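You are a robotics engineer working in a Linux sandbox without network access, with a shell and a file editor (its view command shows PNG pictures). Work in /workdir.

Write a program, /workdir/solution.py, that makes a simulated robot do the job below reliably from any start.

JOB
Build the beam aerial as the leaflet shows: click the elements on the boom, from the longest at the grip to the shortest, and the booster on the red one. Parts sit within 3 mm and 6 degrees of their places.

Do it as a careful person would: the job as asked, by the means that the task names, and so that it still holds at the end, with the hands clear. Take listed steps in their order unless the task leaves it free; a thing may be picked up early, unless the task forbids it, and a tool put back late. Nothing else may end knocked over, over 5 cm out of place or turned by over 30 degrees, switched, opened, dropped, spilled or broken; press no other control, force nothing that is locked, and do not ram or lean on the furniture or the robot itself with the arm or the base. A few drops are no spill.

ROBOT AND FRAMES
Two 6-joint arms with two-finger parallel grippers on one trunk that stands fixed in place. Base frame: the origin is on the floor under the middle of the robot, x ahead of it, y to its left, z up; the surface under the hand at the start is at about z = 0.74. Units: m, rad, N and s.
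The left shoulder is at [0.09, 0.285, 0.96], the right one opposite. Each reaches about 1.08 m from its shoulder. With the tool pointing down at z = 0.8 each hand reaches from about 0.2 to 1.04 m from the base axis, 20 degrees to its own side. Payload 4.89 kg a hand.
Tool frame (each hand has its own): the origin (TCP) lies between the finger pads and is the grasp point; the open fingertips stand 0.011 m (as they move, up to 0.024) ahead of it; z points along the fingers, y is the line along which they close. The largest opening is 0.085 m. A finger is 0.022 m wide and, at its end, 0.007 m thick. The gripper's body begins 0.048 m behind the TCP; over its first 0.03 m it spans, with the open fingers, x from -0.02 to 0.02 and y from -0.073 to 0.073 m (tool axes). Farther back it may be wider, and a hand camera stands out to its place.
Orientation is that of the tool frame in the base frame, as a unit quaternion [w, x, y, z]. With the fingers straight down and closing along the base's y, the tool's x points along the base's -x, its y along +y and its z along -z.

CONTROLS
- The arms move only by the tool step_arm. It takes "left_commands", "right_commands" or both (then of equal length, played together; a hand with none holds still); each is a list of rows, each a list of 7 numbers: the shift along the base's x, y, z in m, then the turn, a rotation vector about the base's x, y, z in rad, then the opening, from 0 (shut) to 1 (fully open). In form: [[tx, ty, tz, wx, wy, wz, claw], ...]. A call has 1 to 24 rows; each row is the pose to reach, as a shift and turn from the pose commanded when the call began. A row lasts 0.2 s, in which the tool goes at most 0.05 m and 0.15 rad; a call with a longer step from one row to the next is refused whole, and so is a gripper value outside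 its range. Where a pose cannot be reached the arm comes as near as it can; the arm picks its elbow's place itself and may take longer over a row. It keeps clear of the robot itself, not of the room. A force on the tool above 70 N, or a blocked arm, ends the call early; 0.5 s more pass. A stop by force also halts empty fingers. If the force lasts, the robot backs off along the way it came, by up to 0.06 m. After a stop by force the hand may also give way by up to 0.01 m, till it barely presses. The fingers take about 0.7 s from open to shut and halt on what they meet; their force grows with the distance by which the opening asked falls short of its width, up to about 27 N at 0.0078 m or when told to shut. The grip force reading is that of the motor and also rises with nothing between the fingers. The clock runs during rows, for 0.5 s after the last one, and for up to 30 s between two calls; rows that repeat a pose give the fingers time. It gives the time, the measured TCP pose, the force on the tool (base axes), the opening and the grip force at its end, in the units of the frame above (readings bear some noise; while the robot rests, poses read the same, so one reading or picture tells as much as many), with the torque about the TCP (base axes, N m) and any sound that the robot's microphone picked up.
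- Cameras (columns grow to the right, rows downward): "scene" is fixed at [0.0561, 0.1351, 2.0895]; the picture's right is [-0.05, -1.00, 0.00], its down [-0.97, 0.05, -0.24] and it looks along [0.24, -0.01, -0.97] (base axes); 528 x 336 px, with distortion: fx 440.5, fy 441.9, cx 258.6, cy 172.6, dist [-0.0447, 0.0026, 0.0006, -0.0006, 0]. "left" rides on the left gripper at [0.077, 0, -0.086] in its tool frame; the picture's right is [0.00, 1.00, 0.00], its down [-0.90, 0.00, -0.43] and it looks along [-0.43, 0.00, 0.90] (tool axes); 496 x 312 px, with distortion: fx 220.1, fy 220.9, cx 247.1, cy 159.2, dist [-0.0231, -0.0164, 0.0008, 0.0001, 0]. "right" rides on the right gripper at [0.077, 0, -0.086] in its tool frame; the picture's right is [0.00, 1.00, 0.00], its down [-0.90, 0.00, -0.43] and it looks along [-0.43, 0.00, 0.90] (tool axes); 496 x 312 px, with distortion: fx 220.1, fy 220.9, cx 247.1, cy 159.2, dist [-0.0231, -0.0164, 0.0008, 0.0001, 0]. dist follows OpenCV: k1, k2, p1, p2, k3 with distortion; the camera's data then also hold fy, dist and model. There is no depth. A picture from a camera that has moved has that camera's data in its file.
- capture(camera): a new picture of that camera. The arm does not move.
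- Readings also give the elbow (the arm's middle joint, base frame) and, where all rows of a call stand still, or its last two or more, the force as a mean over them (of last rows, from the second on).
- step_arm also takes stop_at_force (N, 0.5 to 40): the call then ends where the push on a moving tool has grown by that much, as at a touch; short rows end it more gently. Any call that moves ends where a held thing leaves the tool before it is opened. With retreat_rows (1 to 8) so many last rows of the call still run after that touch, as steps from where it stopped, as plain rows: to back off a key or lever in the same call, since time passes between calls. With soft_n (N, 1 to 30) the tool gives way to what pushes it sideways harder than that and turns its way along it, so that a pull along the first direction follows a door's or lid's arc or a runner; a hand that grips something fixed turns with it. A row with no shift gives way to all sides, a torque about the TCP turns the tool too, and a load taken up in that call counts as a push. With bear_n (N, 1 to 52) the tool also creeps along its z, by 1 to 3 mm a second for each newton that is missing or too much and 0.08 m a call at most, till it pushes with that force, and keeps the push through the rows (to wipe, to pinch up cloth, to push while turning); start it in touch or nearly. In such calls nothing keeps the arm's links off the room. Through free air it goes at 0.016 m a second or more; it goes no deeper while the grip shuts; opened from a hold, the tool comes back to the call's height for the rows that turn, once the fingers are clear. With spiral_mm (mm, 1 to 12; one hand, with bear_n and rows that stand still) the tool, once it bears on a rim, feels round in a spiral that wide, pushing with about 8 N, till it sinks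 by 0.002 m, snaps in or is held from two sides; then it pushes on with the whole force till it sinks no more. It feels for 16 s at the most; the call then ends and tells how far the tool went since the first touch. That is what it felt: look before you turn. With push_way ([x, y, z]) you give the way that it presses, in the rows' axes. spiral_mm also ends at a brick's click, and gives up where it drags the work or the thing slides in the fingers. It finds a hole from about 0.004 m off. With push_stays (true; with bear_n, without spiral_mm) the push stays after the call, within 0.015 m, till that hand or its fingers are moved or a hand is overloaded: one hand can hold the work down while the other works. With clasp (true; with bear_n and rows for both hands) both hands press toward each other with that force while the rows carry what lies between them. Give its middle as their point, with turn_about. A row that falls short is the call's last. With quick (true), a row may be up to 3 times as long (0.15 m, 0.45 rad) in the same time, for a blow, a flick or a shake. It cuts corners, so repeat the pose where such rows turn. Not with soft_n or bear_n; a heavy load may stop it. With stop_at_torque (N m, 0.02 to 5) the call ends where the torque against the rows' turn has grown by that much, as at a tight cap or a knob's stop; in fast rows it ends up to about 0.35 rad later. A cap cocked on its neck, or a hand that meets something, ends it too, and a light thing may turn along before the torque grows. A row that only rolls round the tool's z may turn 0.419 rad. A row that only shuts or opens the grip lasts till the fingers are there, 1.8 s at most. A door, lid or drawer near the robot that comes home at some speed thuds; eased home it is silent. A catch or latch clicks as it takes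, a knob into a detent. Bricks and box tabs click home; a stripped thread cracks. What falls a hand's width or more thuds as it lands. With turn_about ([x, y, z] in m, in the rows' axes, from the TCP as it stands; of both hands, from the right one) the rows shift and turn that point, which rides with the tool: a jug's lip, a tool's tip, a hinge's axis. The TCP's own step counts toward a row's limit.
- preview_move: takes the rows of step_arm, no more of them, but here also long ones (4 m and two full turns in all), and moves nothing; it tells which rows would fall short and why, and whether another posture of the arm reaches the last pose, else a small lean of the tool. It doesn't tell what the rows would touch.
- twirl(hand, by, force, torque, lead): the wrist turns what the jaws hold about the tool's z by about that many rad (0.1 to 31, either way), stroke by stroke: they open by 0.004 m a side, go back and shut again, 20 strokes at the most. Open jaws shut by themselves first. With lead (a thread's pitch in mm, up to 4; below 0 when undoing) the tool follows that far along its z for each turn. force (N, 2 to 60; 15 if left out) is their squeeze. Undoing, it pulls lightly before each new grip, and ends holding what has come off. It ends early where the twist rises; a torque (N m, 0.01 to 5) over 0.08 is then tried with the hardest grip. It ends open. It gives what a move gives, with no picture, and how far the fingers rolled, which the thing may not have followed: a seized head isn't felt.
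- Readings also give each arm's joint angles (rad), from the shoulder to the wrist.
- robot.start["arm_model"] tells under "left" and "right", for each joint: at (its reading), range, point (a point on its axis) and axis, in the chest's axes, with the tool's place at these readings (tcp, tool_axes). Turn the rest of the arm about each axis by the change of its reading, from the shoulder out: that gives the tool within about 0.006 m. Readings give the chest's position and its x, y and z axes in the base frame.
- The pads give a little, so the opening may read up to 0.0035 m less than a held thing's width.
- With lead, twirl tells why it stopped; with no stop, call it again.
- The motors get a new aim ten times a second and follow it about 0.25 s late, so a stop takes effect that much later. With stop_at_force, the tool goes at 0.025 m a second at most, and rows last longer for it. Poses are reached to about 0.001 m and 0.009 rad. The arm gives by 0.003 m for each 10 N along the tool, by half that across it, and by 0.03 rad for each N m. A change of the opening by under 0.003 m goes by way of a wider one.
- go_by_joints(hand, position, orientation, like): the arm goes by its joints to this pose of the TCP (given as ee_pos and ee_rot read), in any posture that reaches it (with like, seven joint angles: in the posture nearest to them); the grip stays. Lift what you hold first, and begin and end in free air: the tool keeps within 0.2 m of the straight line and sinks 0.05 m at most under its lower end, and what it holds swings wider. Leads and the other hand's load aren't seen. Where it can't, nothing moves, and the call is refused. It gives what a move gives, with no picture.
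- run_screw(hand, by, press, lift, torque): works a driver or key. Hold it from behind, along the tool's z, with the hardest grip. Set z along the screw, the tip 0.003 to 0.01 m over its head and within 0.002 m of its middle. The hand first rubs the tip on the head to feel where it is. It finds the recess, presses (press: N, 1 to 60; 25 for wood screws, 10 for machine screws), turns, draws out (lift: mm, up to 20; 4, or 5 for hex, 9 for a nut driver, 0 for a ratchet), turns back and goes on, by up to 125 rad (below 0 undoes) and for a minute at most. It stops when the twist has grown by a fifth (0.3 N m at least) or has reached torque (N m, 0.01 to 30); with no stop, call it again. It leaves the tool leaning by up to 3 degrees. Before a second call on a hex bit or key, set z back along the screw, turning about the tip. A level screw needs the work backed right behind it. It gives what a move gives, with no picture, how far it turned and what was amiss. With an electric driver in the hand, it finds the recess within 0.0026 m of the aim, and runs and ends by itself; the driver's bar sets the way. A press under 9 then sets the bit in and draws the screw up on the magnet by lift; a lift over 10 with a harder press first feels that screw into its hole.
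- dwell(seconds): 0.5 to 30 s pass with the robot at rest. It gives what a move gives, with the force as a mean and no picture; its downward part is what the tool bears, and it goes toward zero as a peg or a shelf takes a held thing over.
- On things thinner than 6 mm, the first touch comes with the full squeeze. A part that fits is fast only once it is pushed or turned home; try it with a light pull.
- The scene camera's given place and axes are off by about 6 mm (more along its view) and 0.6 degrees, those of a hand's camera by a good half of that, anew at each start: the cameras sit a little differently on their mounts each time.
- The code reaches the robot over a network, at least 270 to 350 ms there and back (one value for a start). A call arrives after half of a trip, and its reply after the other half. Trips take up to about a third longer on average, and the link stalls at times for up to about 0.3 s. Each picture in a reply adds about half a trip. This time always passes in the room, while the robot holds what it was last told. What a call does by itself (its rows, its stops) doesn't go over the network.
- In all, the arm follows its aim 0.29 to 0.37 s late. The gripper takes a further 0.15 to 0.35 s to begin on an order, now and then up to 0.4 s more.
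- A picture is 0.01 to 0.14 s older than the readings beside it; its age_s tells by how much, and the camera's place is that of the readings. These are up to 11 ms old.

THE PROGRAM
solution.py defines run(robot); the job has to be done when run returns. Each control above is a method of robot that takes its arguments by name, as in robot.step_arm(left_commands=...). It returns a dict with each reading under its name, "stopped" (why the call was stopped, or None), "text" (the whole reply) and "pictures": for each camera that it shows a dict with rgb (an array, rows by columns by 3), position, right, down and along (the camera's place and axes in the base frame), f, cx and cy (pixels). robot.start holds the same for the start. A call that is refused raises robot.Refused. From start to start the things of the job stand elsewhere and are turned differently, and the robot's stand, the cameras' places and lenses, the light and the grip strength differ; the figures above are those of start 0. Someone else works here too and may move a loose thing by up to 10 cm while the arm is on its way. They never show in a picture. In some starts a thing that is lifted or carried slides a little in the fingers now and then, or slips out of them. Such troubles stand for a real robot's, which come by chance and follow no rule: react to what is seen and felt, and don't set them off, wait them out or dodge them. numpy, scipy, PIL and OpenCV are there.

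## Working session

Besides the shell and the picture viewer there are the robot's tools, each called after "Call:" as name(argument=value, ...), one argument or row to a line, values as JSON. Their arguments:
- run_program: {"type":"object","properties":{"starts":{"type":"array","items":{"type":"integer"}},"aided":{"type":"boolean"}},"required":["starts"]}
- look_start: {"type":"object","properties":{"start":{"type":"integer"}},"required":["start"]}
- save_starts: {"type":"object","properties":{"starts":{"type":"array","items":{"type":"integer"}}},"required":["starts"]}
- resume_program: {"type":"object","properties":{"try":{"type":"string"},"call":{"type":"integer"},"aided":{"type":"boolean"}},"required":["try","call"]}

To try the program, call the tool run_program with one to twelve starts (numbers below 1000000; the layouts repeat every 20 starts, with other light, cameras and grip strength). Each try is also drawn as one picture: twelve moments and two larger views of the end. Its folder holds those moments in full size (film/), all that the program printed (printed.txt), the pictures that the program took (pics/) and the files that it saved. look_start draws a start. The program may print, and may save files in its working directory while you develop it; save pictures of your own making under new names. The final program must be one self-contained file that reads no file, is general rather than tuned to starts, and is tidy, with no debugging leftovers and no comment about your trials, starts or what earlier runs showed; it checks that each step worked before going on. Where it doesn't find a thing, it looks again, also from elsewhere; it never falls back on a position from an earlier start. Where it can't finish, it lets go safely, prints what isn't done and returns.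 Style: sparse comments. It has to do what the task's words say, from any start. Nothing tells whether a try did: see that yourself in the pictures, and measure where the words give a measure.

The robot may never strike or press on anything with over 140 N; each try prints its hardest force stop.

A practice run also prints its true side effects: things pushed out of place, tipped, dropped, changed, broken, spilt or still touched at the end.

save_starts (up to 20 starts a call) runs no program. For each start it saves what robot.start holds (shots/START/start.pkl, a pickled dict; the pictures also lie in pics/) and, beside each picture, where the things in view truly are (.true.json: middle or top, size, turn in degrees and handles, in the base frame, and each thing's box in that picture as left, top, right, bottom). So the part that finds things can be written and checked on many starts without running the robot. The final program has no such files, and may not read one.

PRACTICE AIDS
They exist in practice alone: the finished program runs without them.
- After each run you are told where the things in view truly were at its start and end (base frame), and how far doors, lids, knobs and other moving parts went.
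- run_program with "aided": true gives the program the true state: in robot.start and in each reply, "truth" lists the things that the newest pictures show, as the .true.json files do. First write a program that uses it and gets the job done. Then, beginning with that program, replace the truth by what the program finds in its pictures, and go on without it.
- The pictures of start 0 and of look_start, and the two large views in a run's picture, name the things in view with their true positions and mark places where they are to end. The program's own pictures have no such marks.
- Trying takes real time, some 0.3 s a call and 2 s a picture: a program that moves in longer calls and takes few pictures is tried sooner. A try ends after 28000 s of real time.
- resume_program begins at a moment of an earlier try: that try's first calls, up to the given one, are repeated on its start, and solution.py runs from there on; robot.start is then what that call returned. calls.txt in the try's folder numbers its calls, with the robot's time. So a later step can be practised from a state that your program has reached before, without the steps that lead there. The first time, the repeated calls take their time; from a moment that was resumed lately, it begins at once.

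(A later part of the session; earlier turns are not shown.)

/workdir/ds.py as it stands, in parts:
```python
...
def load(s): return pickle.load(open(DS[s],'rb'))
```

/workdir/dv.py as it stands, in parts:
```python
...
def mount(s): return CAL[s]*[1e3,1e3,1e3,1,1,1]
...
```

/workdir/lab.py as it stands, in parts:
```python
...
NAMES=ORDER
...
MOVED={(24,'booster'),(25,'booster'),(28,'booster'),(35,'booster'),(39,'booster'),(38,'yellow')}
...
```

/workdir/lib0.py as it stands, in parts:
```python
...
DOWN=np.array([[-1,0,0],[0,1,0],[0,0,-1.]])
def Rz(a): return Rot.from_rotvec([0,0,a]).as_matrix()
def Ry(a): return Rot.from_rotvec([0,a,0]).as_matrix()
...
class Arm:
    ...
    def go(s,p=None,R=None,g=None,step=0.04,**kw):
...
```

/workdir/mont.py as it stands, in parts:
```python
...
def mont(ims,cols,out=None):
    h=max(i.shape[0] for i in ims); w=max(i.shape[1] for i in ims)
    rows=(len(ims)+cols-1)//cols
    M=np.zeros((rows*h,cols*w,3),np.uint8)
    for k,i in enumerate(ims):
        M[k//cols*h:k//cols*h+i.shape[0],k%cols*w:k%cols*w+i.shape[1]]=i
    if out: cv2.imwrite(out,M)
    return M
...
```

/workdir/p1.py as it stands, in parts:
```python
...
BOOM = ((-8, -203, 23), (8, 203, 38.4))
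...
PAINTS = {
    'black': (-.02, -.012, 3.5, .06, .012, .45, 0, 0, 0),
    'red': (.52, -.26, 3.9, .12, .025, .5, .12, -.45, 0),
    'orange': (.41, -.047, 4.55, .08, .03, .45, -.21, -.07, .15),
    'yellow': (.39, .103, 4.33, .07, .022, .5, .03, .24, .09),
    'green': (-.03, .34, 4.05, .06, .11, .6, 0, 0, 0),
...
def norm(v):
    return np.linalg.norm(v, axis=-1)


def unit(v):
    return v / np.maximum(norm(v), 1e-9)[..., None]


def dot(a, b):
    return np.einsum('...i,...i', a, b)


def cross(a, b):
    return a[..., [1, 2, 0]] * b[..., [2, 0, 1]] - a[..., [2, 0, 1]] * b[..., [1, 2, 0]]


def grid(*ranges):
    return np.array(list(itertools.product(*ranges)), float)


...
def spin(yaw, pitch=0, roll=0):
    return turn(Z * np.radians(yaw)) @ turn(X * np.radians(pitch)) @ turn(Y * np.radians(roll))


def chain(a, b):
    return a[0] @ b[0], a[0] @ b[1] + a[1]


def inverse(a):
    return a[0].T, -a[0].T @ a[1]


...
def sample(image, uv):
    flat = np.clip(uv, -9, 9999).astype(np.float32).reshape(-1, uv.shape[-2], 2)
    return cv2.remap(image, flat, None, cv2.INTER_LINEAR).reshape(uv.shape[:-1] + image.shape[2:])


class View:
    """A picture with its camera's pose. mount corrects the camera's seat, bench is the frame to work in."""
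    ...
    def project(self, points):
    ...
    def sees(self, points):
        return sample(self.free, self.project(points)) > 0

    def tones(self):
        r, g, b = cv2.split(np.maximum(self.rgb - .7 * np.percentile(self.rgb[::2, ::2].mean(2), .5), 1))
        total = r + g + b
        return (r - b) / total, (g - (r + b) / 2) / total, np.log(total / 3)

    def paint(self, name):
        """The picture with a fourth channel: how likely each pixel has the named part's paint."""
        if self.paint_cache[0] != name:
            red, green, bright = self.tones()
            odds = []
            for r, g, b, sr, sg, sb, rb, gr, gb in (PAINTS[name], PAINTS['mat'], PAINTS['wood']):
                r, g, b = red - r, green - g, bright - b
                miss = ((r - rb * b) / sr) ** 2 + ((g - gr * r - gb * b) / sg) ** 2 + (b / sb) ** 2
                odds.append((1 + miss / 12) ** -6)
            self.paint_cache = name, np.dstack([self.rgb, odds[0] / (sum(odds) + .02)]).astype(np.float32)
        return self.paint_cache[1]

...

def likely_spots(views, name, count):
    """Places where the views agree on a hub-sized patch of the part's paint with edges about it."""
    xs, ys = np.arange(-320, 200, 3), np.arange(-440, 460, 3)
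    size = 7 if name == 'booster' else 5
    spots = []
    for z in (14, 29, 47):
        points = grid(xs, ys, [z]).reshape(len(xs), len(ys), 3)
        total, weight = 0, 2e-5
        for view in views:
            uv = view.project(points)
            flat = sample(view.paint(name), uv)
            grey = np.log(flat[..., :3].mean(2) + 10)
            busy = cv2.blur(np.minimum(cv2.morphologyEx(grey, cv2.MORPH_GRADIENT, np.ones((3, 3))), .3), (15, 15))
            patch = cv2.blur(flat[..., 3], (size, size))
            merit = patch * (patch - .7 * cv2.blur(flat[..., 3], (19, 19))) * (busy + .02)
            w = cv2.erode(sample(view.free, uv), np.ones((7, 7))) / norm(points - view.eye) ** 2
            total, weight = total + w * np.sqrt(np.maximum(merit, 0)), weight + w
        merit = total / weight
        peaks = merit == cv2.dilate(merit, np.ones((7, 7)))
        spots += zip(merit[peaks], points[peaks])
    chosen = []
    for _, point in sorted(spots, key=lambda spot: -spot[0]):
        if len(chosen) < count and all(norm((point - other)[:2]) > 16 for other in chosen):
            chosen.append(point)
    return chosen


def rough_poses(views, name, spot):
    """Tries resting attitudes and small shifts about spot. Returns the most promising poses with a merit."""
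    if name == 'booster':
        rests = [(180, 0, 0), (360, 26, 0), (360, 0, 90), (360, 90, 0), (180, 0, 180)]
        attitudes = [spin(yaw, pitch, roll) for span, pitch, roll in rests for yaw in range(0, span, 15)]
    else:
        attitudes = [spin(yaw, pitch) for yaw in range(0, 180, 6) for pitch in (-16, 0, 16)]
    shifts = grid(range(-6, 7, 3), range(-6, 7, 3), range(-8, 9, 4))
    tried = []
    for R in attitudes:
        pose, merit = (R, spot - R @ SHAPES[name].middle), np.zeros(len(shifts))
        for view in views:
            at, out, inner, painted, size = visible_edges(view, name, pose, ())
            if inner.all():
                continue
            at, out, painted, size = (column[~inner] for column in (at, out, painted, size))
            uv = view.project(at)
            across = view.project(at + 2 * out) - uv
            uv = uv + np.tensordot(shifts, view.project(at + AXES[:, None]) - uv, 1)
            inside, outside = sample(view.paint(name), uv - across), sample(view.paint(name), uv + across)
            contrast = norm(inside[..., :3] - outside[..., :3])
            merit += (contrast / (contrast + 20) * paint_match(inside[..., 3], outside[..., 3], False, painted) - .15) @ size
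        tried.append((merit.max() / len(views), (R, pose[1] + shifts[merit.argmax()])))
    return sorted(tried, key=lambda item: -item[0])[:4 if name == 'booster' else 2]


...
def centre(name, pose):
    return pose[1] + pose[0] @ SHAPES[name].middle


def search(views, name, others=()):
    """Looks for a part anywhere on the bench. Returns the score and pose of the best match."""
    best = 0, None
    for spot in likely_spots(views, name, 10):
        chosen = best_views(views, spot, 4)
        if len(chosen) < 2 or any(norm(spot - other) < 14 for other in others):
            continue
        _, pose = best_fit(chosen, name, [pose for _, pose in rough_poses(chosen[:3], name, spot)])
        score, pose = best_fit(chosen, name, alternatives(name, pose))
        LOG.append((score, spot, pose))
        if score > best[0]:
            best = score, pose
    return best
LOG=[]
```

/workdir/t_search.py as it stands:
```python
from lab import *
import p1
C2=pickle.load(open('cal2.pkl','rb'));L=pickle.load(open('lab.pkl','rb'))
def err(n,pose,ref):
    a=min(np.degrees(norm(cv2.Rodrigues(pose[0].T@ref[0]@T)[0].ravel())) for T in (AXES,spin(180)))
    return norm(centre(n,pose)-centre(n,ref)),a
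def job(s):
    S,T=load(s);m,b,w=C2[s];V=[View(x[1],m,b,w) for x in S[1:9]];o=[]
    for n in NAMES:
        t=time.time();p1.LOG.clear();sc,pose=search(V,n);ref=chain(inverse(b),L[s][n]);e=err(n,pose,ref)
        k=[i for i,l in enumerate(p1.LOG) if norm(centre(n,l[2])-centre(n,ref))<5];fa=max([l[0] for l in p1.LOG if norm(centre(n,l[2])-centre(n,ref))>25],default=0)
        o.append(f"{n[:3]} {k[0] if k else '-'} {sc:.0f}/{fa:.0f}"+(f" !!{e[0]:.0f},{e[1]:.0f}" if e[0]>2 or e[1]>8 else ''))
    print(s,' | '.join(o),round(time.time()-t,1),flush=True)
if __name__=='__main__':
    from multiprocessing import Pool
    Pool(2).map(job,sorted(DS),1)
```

View /workdir/v/a.png

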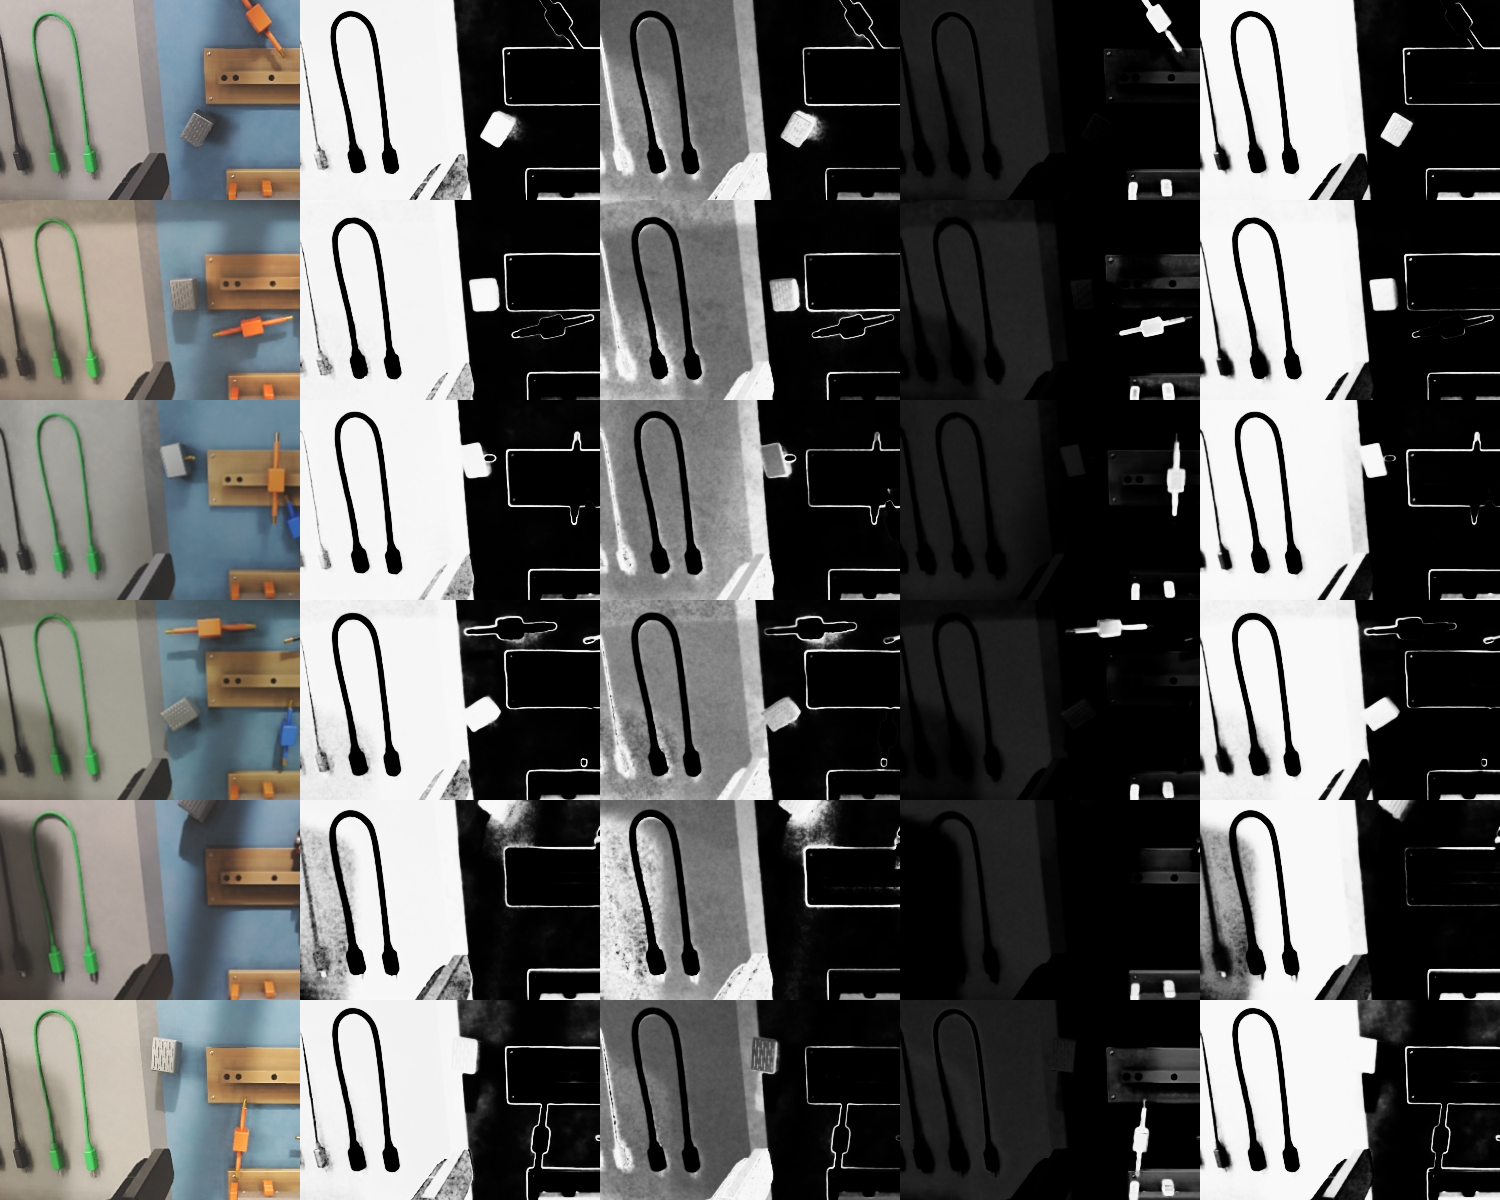

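```bash
cd /workdir && python - <<'E'
s=open('p1.py').read()
a=s.index("def likely_spots");b=s.index("def rough_poses")
s=s[:a]+'''def likely_spots(views, name, count):
    """Places where the views agree on a patch of the part's paint with edges on four sides of it."""
    xs, ys = np.arange(-320, 200, 2.5), np.arange(-450, 460, 2.5)
    near, far = (4.5, 9) if name == 'booster' else (3, 6.5)
    ways = np.array([spin(yaw)[:2, 0] for yaw in range(0, 180, 15)], np.float32)
    cells = grid(range(-10, 11), range(-10, 11)).reshape(21, 21, 2)
    spots = []
    for z in (14, 29, 47):
        points = grid(xs, ys, [z]).reshape(len(xs), len(ys), 3)
        edges, paint, weight = 0, 0, 1e-5
        for view in views:
            uv = view.project(points)
            flat = sample(view.paint(name), uv)
            slope = np.stack([cv2.Sobel(flat[..., :3], -1, *order) / 8 for order in ((0, 1), (1, 0))], -1)
            slope = np.take_along_axis(slope, dot(slope, slope).argmax(2)[..., None, None], 2)[:, :, 0]
            strength = norm(slope)[..., None]
            w = np.float32(cv2.erode(sample(view.free, uv), np.ones((3, 3))) / norm(points - view.eye) ** 2)
            edges = edges + w[..., None] * (unit(slope) @ ways.T) ** 8 * strength / (strength + 6)
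            paint = paint + w * flat[..., 3] * (sample(view.cover(*BOOM), uv) == 0)
            weight = weight + w
        sides = []
        for way, edge in zip(ways, np.moveaxis(edges, 2, 0) / weight):
            bar = (cells @ way > near) & (cells @ way < far) & (abs(cells @ (way[1], -way[0])) < near)
            sides.append(np.prod([cv2.filter2D(edge, -1, k / bar.sum()).clip(0) for k in (bar, bar[::-1, ::-1])], 0))
        framed = np.max(np.multiply(sides[:6], sides[6:]), 0) ** .25
        merit = framed * cv2.blur(paint / weight, (int(2 * near),) * 2) ** 2
        peaks = merit == cv2.dilate(merit, np.ones((7, 7)))
        spots += zip(merit[peaks], points[peaks])
    chosen = []
    for _, point in sorted(spots, key=lambda spot: -spot[0])[:200]:
        if len(chosen) < count and all(norm((point - other)[:2]) > 16 for other in chosen):
            chosen.append(point)
    return chosen


'''+s[b:]
s=s.replace('''    def tones(self):''','''    def cover(self, lo, hi):
        corners = self.project(grid(*zip(lo, np.linspace(lo, hi, 12).T))[:0])
        return corners

    def tones(self):''')
a=s.index("    def cover(");b=s.index("    def tones(")
s=s[:a]+'''    def cover(self, lo, hi):
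        """The pixels that show a box."""
        mask = np.zeros_like(self.free)
        steps = np.linspace(lo[1], hi[1], 9)
        for ends in zip(steps, steps[1:]):
            corners = self.project(grid((lo[0], hi[0]), ends, (lo[2], hi[2])))
            cv2.fillConvexPoly(mask, cv2.convexHull(corners.round().astype(np.int32)), 1)
        return mask

'''+s[b:]
s=s.replace("odds.append((1 + miss / 12) ** -6)","odds.append((1 + miss / 12) ** -6)\n            fits = np.exp(-np.maximum(abs(bright - PAINTS[name][2]) / PAINTS[name][5] - 1.3, 0) ** 2 / 2)")
s=s.replace("odds[0] / (sum(odds) + .02)]","fits * odds[0] / (sum(odds) + .02)]")
s=s.replace('''    return np.array(list(itertools.product(*ranges)), float)''','''    return np.stack(np.meshgrid(*ranges, indexing='ij'), -1).reshape(-1, len(ranges)).astype(float)''')
s=s.replace('''            best = score, pose
    return best''','''            best = score, pose
        if score > SURE:
            break
    return best''').replace("LOG=[]","LOG=[]\nSURE=58")
open('p1.py','w').write(s)
E
cat > t.py <<'E'
from t_search import *
def job(s):
    S,T=load(s);m,b,w=C2[s];V=[View(x[1],m,b,w) for x in S[1:9]];o=[];t=time.time()
    for n in NAMES:
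        c=centre(n,chain(inverse(b),L[s][n]));sp=np.array(likely_spots(V,n,10));k=np.nonzero(norm((sp-c)[:,:2])<12)[0]
        o.append(f"{n[:3]} {k[0]} {np.round(sp[k[0]]-c).astype(int)}" if len(k) else n[:3]+' -')
    print(s,'|'.join(o),round(time.time()-t),flush=True)
from multiprocessing import Pool
Pool(2).map(job,sorted(DS),1)
E
python t.py
```

```text
20 bla 0 [0 3 0]|red 0 [-3  1 15]|ora 0 [-2  0 -4]|yel 0 [-2 -2 11]|gre 0 [1 1 7]|blu 0 [ 0 -2 16]|whi 0 [-1 -1 11]|boo 1 [-1  1  9] 26
24 bla 0 [-2  0 -4]|red 0 [ 0  1 15]|ora 0 [-3  1 11]|yel 0 [ 2 -2  5]|gre 0 [-2  1 11]|blu 0 [ 0  2 -1]|whi 0 [ 0  1 -1]|boo 0 [-3  5 30] 28
25 bla 0 [ 0  1 -4]|red 0 [ 0  1 15]|ora 0 [0 1 0]|yel 0 [-2 -1 10]|gre 0 [ 0  2 -1]|blu 0 [ 1 -2  6]|whi 0 [ 0 -2 -1]|boo 1 [-1 -1 16] 27
26 bla 0 [ 2  1 11]|red 0 [1 0 8]|ora 0 [-1  1 11]|yel 0 [0 0 7]|gre 0 [-1  1 12]|blu 0 [ 0 -1 11]|whi 0 [-1  2 12]|boo 0 [ 1 -1  8] 27
28 bla 0 [0 2 0]|red 0 [0 3 9]|ora 2 [ 0  3 -1]|yel 0 [ 3  0 10]|gre 0 [ 0  1 11]|blu 0 [0 1 0]|whi 0 [ 2  2 10]|boo 0 [ 1  1 10] 27
27 bla 0 [ 1  1 10]|red 0 [ 0  1 15]|ora 2 [ 3  1 10]|yel 0 [ 1 -1 11]|gre 0 [2 1 6]|blu 0 [-1  3 10]|whi 0 [ 0  0 10]|boo 1 [ 0 -2  8] 28
30 bla 0 [-1  1 11]|red 0 [ 0  1 16]|ora 0 [-1  1 11]|yel 0 [-1  0  7]|gre 0 [0 0 0]|blu 0 [-2 -4 -3]|whi 0 [0 1 0]|boo 0 [-1  6 27] 28
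31 bla 0 [0 2 0]|red 0 [ 0  1 15]|ora 0 [0 1 0]|yel 0 [-1  1  3]|gre 0 [5 4 0]|blu 0 [-2  0 11]|whi 0 [ 1  0 11]|boo 0 [ 1 -1  9] 28
32 bla 0 [ 0 -1 -1]|red 0 [-2 -1 17]|ora 0 [ 3  1 10]|yel 0 [ 3 -2 10]|gre 0 [ 0  2 11]|blu 0 [2 0 2]|whi 0 [ 0  3 -1]|boo 0 [1 1 8] 28
34 bla 0 [-1  3 11]|red 0 [ 0  1 15]|ora 0 [0 1 0]|yel 0 [ 2  1 11]|gre 0 [0 0 0]|blu 0 [0 2 0]|whi 0 [0 1 0]|boo 1 [-2 -2 16] 28
35 bla 0 [0 4 0]|red 0 [0 1 9]|ora 1 [ 1  2 -4]|yel 0 [-2 -1 11]|gre 0 [-2 -4  2]|blu 0 [0 1 0]|whi 0 [ 0 -1 11]|boo 1 [-1  1 12] 28
38 bla 1 [0 2 0]|red 0 [-1 -1 17]|ora 0 [-1  0 11]|yel 0 [ 0 -1 11]|gre 0 [0 3 0]|blu 0 [-1  2 11]|whi 0 [0 0 6]|boo 1 [ 0 -2 11] 28
39 bla 0 [0 2 0]|red 0 [ 0  1 15]|ora 0 [-1  1  5]|yel 0 [1 3 6]|gre 0 [0 1 6]|blu 0 [0 1 6]|whi 0 [ 2  0 11]|boo 0 [ 0  2 10] 27
```

```bash
cd /workdir && python - <<'E'
s=open('p1.py').read()
s=s.replace('''    for z in (14, 29, 47):
        points = grid(xs, ys, [z]).reshape(len(xs), len(ys), 3)
''','''    for z, xs in ((17, xs), (28, xs), (39, xs), (56, xs[abs(xs) < 80])):
        points = grid(xs, ys, [z]).reshape(len(xs), len(ys), 3)
''').replace("spots += zip(merit[peaks], points[peaks])","spots += zip(merit[peaks], points[peaks] - 9 * Z)")
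s=s.replace("grid(range(-6, 7, 3), range(-6, 7, 3), range(-8, 9, 4))","grid((-4, 0, 4), (-4, 0, 4), range(-12, 11, 4))")
open('p1.py','w').write(s)
E
time python t_search.py
```

```text
24 bla 0 79/0 | red 0 85/0 | ora 0 134/0 | yel 0 135/0 | gre 0 88/0 | blu 0 109/0 | whi 0 90/0 | boo 0 76/0 !!2,4 4.7
20 bla 0 82/0 | red 0 101/0 | ora 0 121/0 | yel 0 130/0 | gre 0 72/0 | blu 0 75/0 | whi 0 100/0 | boo 1 80/29 6.6
25 bla 0 88/0 | red 0 103/0 | ora 0 106/0 | yel 0 105/0 | gre 0 79/0 | blu 0 75/0 | whi 0 86/0 | boo 2 66/35 7.7
26 bla 0 55/-1 | red 0 106/0 | ora 0 105/0 | yel 0 136/0 | gre 0 65/0 | blu 0 60/0 | whi 0 102/0 | boo 0 84/0 5.1
27 bla 0 108/0 | red 0 92/0 | ora 1 98/3 | yel 0 114/0 | gre 0 86/0 | blu 0 72/0 | whi 0 117/0 | boo 1 80/22 6.0
28 bla 0 71/0 | red 0 87/0 | ora 2 88/1 | yel 0 110/0 | gre 0 80/0 | blu 0 99/0 | whi 0 103/0 | boo 0 83/0 5.1
30 bla 0 127/0 | red 0 107/0 | ora 0 134/0 | yel 0 129/0 | gre 0 106/0 | blu 0 76/0 | whi 0 104/0 | boo 0 82/0 4.7
31 bla 0 105/0 | red 0 103/0 | ora 0 95/0 | yel 0 158/0 | gre 0 69/0 | blu 0 71/0 | whi 0 105/0 | boo 0 94/0 5.0
32 bla 0 67/0 | red 0 78/0 | ora 0 115/0 | yel 0 84/0 | gre 0 66/0 | blu 0 76/0 | whi 0 88/0 | boo 1 60/33 6.6
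34 bla 0 97/0 | red 0 102/0 | ora 0 108/0 | yel 0 115/0 | gre 0 106/0 | blu 0 113/0 | whi 0 104/0 | boo 1 72/41 6.2
35 bla 0 64/0 | red 0 87/0 | ora 0 103/0 | yel 0 123/0 | gre 0 69/0 | blu 0 105/0 | whi 0 105/0 | boo 1 55/35 !!3,8 15.2
38 bla 1 91/2 | red 0 115/0 | ora 0 117/0 | yel 0 114/0 | gre 0 77/0 | blu 0 63/0 | whi 0 96/0 | boo 1 79/31 6.3
39 bla 0 88/0 | red 0 91/0 | ora 0 115/0 | yel 0 145/0 | gre 0 78/0 | blu 0 80/0 | whi 0 93/0 | boo 0 78/0 5.3
real	5m11.361s
user	9m24.315s
sys	0m5.502s
```

```bash
cd /workdir && python -c "
import pickle
s=pickle.load(open('shots/0/start.pkl','rb'));print(list(s));m=s['arm_model']['left']
for k,v in m.items():
    if isinstance(v,list) and isinstance(v[0],dict):
        for j in v: print(j)
    else: print(k,v)
print(s['left_joint angles'],s['left_ee_pos'])
"; cat > t.py <<'E'
from t_search import *
ims=[]
for s in sorted(DS):
    S,T=load(s);R,p=L[s]['booster'];V=[View(x[1],mount(s)) for x in (S[1:9] if (s,'booster') in MOVED else S)]
    for sg in (1,-1):
        c=p+R@[0,sg*19,11];vs=[v for v in V if v.sees(c[None])[0]];v=max(vs,key=lambda v:unit(v.eye-c)@R[:,1]*sg/norm(v.eye-c))
        P=grid(np.arange(26,-4,-.25),-sg*np.arange(-16,16,.25))[:,[1,0,0]]*[1,0,1]+[0,sg*19,0]
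        im=sample(v.picture['rgb'],v.project(P@R.T+p).reshape(120,128,2))[...,::-1].copy();im=cv2.normalize(im,None,0,255,cv2.NORM_MINMAX)
        cv2.putText(im,f'{s} {sg} {unit(v.eye-c)@R[:,1]*sg:.2f}',(2,12),0,.4,(0,255,255));ims.append(im)
mont(ims,10,'v/a.png')
E
python t.py
```

```text
['stopped', 'text', 'clock', 'left_ee_pos', 'left_ee_rot', 'left_ft_force', 'left_moment', 'left_finger_gap', 'left_finger_force', 'left_joint angles', 'left_elbow', 'right_ee_pos', 'right_ee_rot', 'right_ft_force', 'right_moment', 'right_finger_gap', 'right_finger_force', 'right_joint angles', 'right_elbow', 'chest position', 'chest axes', 'pictures', 'arm_model']
at [-0.21572, 0.00017, 0.0, 1.66016, 1.66033, 1.5708, -0.21572]
range [[-2.96706, 2.96706], [-1.65806, 1.95477], [0.0, 0.0], [0.03491, 2.86234], [-1.15192, 4.76475], [-2.96706, 2.96706], [-3.05433, 3.05433]]
point [[0.06, 0.42, 0.0], [0.0896, 0.2852, 0.0], [0.0896, 0.2852, 0.0], [0.0616, 0.4132, 0.425], [0.443, 0.4968, 0.3899], [0.4702, 0.3727, 0.3899], [0.5678, 0.3941, 0.2899]]
axis [[0.0, 0.0, -1.0], [-0.2141, 0.9768, 0.0], [0.0, 0.0, 0.0], [-0.2141, 0.9768, 0.0], [0.2141, -0.9768, 0.0], [0.9768, 0.2141, -0.0001], [0.0, 0.0, 1.0]]
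slides [False, False, False, False, False, False, False]
tcp [0.5678, 0.3941, 0.1479]
tool_axes [[-1.0, 0.0, 0.0], [0.0, 1.0, 0.0], [0.0, 0.0, -1.0]]
[-0.216, 0.0, 0.0, 1.66, 1.66, 1.571, -0.216] [0.5678, 0.3941, 1.1079]
```

View /workdir/v/a.png

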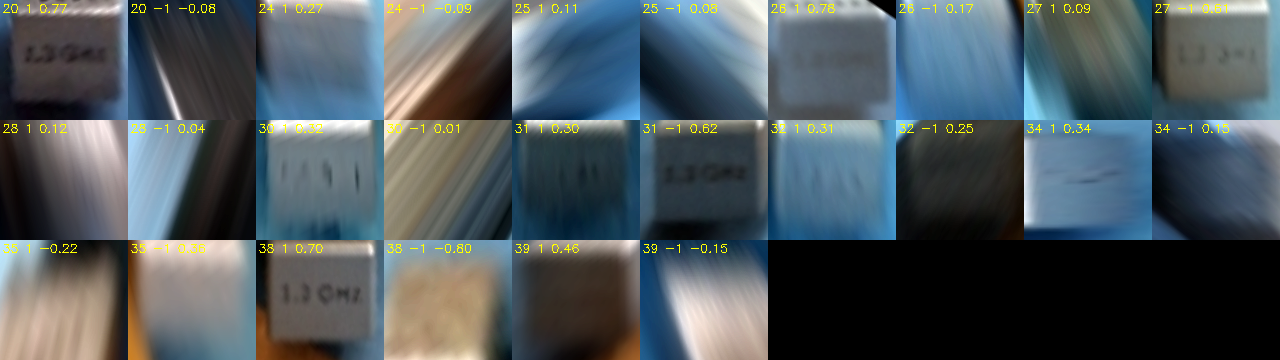

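```bash
cd /workdir && cp solution.py collect.py && (cat lib0.py; cat <<'E'
def run(robot):
    L=Arm(robot,'left');Rr=Arm(robot,'right')
    Rr.go([0.5,-0.45,1.12]);L.go([0.47,0.16,0.9])
    def pv(p,R):
        r=robot.preview_move(left_commands=[[*(np.array(p)-L.p),*Rot.from_matrix(R@L.R.T).as_rotvec(),1]]);return r
    print(pv([.5,.2,.85],DOWN));print(pv([.27,.29,.78],DOWN));print(pv([1.3,.29,.78],DOWN))
    out=[]
    for y in (.42,.29,.15,0):
      for z in (.78,.84):
        for lean,az in ((0,0),(.45,0),(.8,0),(.8,1.57),(.8,-1.57),(.8,3.14)):
          for yaw in (0,):
            o=''
            for x in (.22,.25,.28,.31,.34,.38,.42,.47):
                R=Rz(az)@Ry(lean)@Rz(-az)@Rz(yaw)@DOWN
                t=pv([x,y,z],R)['text'];out.append((x,y,z,lean,az,t));o+='b' if 'body' in t else 'x' if 'short' in t else '.'
            print(y,z,lean,az,o)
    pickle.dump(out,open('pv.pkl','wb'))
E
) > solution.py; python -c "
import json,numpy as np
d=[]
for s in range(20):
    T=json.load(open(f'shots/{s}/pics/000_scene.true.json'));T=T if isinstance(T,list) else T['things']
    d+=[(round(np.hypot(t['centre'][0]-.06,t['centre'][1]-.42)*1000),s,t['name'][:3],t['tilt']) for t in T if 'element' in t['name']]
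print(sorted(d)[:22])"
```

```text
[(241, 6, 'yel', 90), (248, 7, 'yel', 0), (250, 13, 'yel', 0), (254, 4, 'yel', 90), (259, 9, 'yel', 0), (266, 12, 'yel', 0), (292, 17, 'yel', 0), (293, 9, 'red', 15), (293, 14, 'yel', 0), (310, 9, 'whi', 0), (320, 0, 'red', 90), (320, 17, 'red', 92), (324, 7, 'whi', 0), (333, 6, 'whi', 19), (333, 8, 'yel', 0), (340, 4, 'red', 0), (340, 7, 'red', 0), (340, 13, 'red', 0), (345, 11, 'yel', 107), (357, 0, 'yel', 0), (362, 13, 'gre', 0), (373, 4, 'whi', 0)]
```

Call:
run_program(
  starts=[7],
  aided=true,
)

```text
start 7: the program ran to its end; ended at 165 s after 389 calls; force stops 0; side effects: none; picture: runs/009_start7/film.png
truly, at the start (base frame, m): black element middle [0.269, 0.027, 0.753], turned 14.0 degrees; red element middle [0.33, 0.214, 0.766], turned -90.0 degrees; orange element middle [0.27, -0.121, 0.753], turned 4.0 degrees; yellow element middle [0.269, 0.286, 0.753], turned 116.0 degrees; green element middle [0.39, 0.104, 0.753], turned -25.0 degrees; blue element middle [0.399, -0.025, 0.753], turned -94.0 degrees; white element middle [0.243, 0.153, 0.753], turned 102.0 degrees; signal booster middle [0.37, -0.161, 0.757], turned -147.0 degrees; leaflet middle [0.725, 0.099, 0.873], turned -104.0 degrees; aerial boom middle [0.49, 0.113, 0.771], turned -90.0 degrees; green plug middle [0.454, -0.3, 0.746], turned -90.0 degrees; green plug middle [0.454, -0.352, 0.746], turned -90.0 degrees
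truly, at the end (base frame, m): black element middle [0.269, 0.027, 0.753], turned 14.0 degrees; red element middle [0.33, 0.214, 0.766], turned -90.0 degrees; orange element middle [0.27, -0.121, 0.753], turned 4.0 degrees; yellow element middle [0.269, 0.286, 0.753], turned 116.0 degrees; green element middle [0.39, 0.104, 0.753], turned -25.0 degrees; blue element middle [0.399, -0.025, 0.753], turned -94.0 degrees; white element middle [0.243, 0.153, 0.753], turned 102.0 degrees; signal booster middle [0.37, -0.161, 0.757], turned -147.0 degrees; aerial boom middle [0.49, 0.113, 0.771], turned -90.0 degrees; leaflet middle [0.725, 0.099, 0.873], turned -104.0 degrees; black plug middle [0.452, -0.464, 0.746], turned -90.0 degrees; black plug middle [0.452, -0.412, 0.746], turned -90.0 degrees; wiring chart middle [0.779, -0.49, 0.903], turned -90.0 degrees; green plug middle [0.454, -0.352, 0.746], turned -90.0 degrees; green plug middle [0.454, -0.3, 0.746], turned -90.0 degrees; black lead middle [0.33, -0.438, 0.743]
038, 0.033], 'yaw': -147.0, 'tilt': 0, 'foot_top_z': [0.74, 0.773]}, {'name': 'aerial boom', 'centre': [0.49, 0.113, 0.771], 'size': [0.406, 0.022, 0.022], 'yaw': -90.0, 'tilt': 0, 'foot_top_z': [0.76, 0.782]}, {'name': 'leaflet', 'centre': [0.725, 0.099, 0.873], 'size': [0.42, 0.193, 0.265], 'yaw': -104.0, 'tilt': 0, 'foot_top_z': [0.74, 1.005]}, {'name': 'black plug', 'centre': [0.452, -0.464, 0.746], 'size': [0.012, 0.012, 0.04], 'yaw': -90.0, 'tilt': 90, 'foot_top_z': [0.74, 0.752]}, {'name': 'black plug', 'centre': [0.452, -0.412, 0.746], 'size': [0.012, 0.012, 0.04], 'yaw': -90.0, 'tilt': 90, 'foot_top_z': [0.74, 0.752]}, {'name': 'wiring chart', 'centre': [0.779, -0.49, 0.903], 'size': [0.42, 0.193, 0.325], 'yaw': -90.0, 'tilt': 0, 'foot_top_z':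 [0.74, 1.065]}, {'name': 'green plug', 'centre': [0.454, -0.352, 0.746], 'size': [0.012, 0.012, 0.044], 'yaw': -90.0, 'tilt': 90, 'foot_top_z': [0.74, 0.752]}, {'name': 'green plug', 'centre': [0.454, -0.3, 0.746], 'size': [0.012, 0.012, 0.044], 'yaw': -90.0, 'tilt': 90, 'foot_top_z': [0.74, 0.752]}, {'name': 'black lead', 'centre': [0.33, -0.438, 0.743], 'corners': [[0.257, -0.418, 0.742], [0.257, -0.458, 0.742], [0.424, -0.464, 0.746], [0.424, -0.412, 0.746]], 'top_z': 0.746}], 'pictures': {}}
0.42 0.78 0 0 bbbb....
0.42 0.78 0.45 0 ........
0.42 0.78 0.8 0 ........
0.42 0.78 0.8 1.57 b.......
0.42 0.78 0.8 -1.57 bb......
0.42 0.78 0.8 3.14 bbbbbbbb
0.42 0.84 0 0 bbb.....
0.42 0.84 0.45 0 ........
0.42 0.84 0.8 0 ........
0.42 0.84 0.8 1.57 bb......
0.42 0.84 0.8 -1.57 bb......
0.42 0.84 0.8 3.14 bbbbbbbb
0.29 0.78 0 0 bbb.....
0.29 0.78 0.45 0 ........
0.29 0.78 0.8 0 ........
0.29 0.78 0.8 1.57 bbbb....
0.29 0.78 0.8 -1.57 ........
0.29 0.78 0.8 3.14 bbbbbbb.
0.29 0.84 0 0 bb......
0.29 0.84 0.45 0 ........
0.29 0.84 0.8 0 ........
0.29 0.84 0.8 1.57 bbbb....
0.29 0.84 0.8 -1.57 ........
0.29 0.84 0.8 3.14 bbbbbbb.
0.15 0.78 0 0 ........
0.15 0.78 0.45 0 ........
0.15 0.78 0.8 0 ........
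0.15 0.78 0.8 1.57 bbbb....
0.15 0.78 0.8 -1.57 ........
0.15 0.78 0.8 3.14 bbb.....
0.15 0.84 0 0 ........
0.15 0.84 0.45 0 ........
0.15 0.84 0.8 0 ........
0.15 0.84 0.8 1.57 bbb.....
0.15 0.84 0.8 -1.57 ........
0.15 0.84 0.8 3.14 bb......
0 0.78 0 0 ........
0 0.78 0.45 0 ........
0 0.78 0.8 0 ........
0 0.78 0.8 1.57 ........
0 0.78 0.8 -1.57 ........
0 0.78 0.8 3.14 bbb.....
0 0.84 0 0 ........
0 0.84 0.45 0 ........
0 0.84 0.8 0 ........
0 0.84 0.8 1.57 ........
0 0.84 0.8 -1.57 ........
0 0.84 0.8 3.14 ........
```

```bash
cd /workdir && head -3 runs/009_start7/printed.txt | sed "s/'truth'.*//" | cut -c1-700; python - <<'E'
import pickle,numpy as np
from lib0 import *
o=pickle.load(open('runs/009_start7/pv.pkl','rb'));r=[]
for x,y,z,lean,az,t in o:
    R=Rz(az)@Ry(lean)@Rz(-az)@DOWN;h=np.array([x,y,z])*1000-242*R[:,2]-[60,420,960];d=np.hypot(*h[:2])
    if d<134: r.append((0,0,'b' if 'body' in t else '.'));continue
    a=np.arctan2(h[1],h[0])+np.arcsin(134/d);n=np.array([-np.sin(a),np.cos(a),0]);l=np.cross(R[:,2],n);l/=np.linalg.norm(l);w=h-100*l
    r.append((round(w@[np.cos(a),np.sin(a),0]),round(w[2]),'b' if 'body' in t else '.',x,y,lean,az))
print('bad',sorted([q for q in r if q[2]=='b'])[-14:]);print('ok',sorted([q for q in r if q[2]=='.'])[:10])
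E
```

```text
{'stopped': None, 'text': 'every row is in reach', 'every row is in reach': '', 
{'stopped': None, 'text': "left hand would fall short: row 1 (row 1: the arm would meet the robot's body; short by 0.022 m and 0.0 rad; no clear posture reaches the last pose from here; it does with the tool turned by [-0.262, 0.0, 0.0] rad about the base axes)", 'left hand would fall short': "row 1 (row 1: the arm would meet the robot's body; short by 0.022 m and 0.0 rad; no clear posture reaches the last pose from here; it does with the tool turned by [-0.262, 0.0, 0.0] rad about the base axes)", 
{'stopped': None, 'text': 'left hand would fall short: row 1 (row 1: joint 3 at its end (1 is at the shoulder); short by 0.346 m and 0.0 rad; no clear posture reaches the last pose from here)', 'left hand would fall short': 'row 1 (row 1: joint 3 at its end (1 is at the shoulder); short by 0.346 m and 0.0 rad; no clear posture reaches the last pose from here)', 
bad [(124, 60, 'b', 0.22, 0.42, 0.8, 1.57), (124, 120, 'b', 0.22, 0.42, 0.8, 1.57), (133, 4, 'b', 0.31, 0.15, 0.8, 1.57), (133, 45, 'b', 0.31, 0.29, 0.8, 1.57), (133, 105, 'b', 0.31, 0.29, 0.8, 1.57), (144, -54, 'b', 0.22, 0.15, 0.8, 3.14), (144, 6, 'b', 0.22, 0.15, 0.8, 3.14), (148, -61, 'b', 0.25, 0.15, 0.8, 3.14), (148, -1, 'b', 0.25, 0.15, 0.8, 3.14), (149, 119, 'b', 0.25, 0.42, 0.8, 1.57), (155, -66, 'b', 0.28, 0.15, 0.8, 3.14), (302, -40, 'b', 0.22, 0, 0.8, 3.14), (304, -46, 'b', 0.25, 0, 0.8, 3.14), (309, -51, 'b', 0.28, 0, 0.8, 3.14)]
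ok [(111, 122, '.', 0.31, 0.42, 0, 0), (118, 122, '.', 0.28, 0.29, 0, 0), (133, 64, '.', 0.31, 0.15, 0.8, 1.57), (137, 76, '.', 0.22, 0.42, 0.45, 0), (137, 136, '.', 0.22, 0.42, 0.45, 0), (146, 62, '.', 0.34, 0.42, 0, 0), (146, 122, '.', 0.34, 0.42, 0, 0), (148, 6, '.', 0.28, 0.42, 0.8, -1.57), (148, 62, '.', 0.31, 0.29, 0, 0), (148, 66, '.', 0.28, 0.42, 0.8, -1.57)]
```

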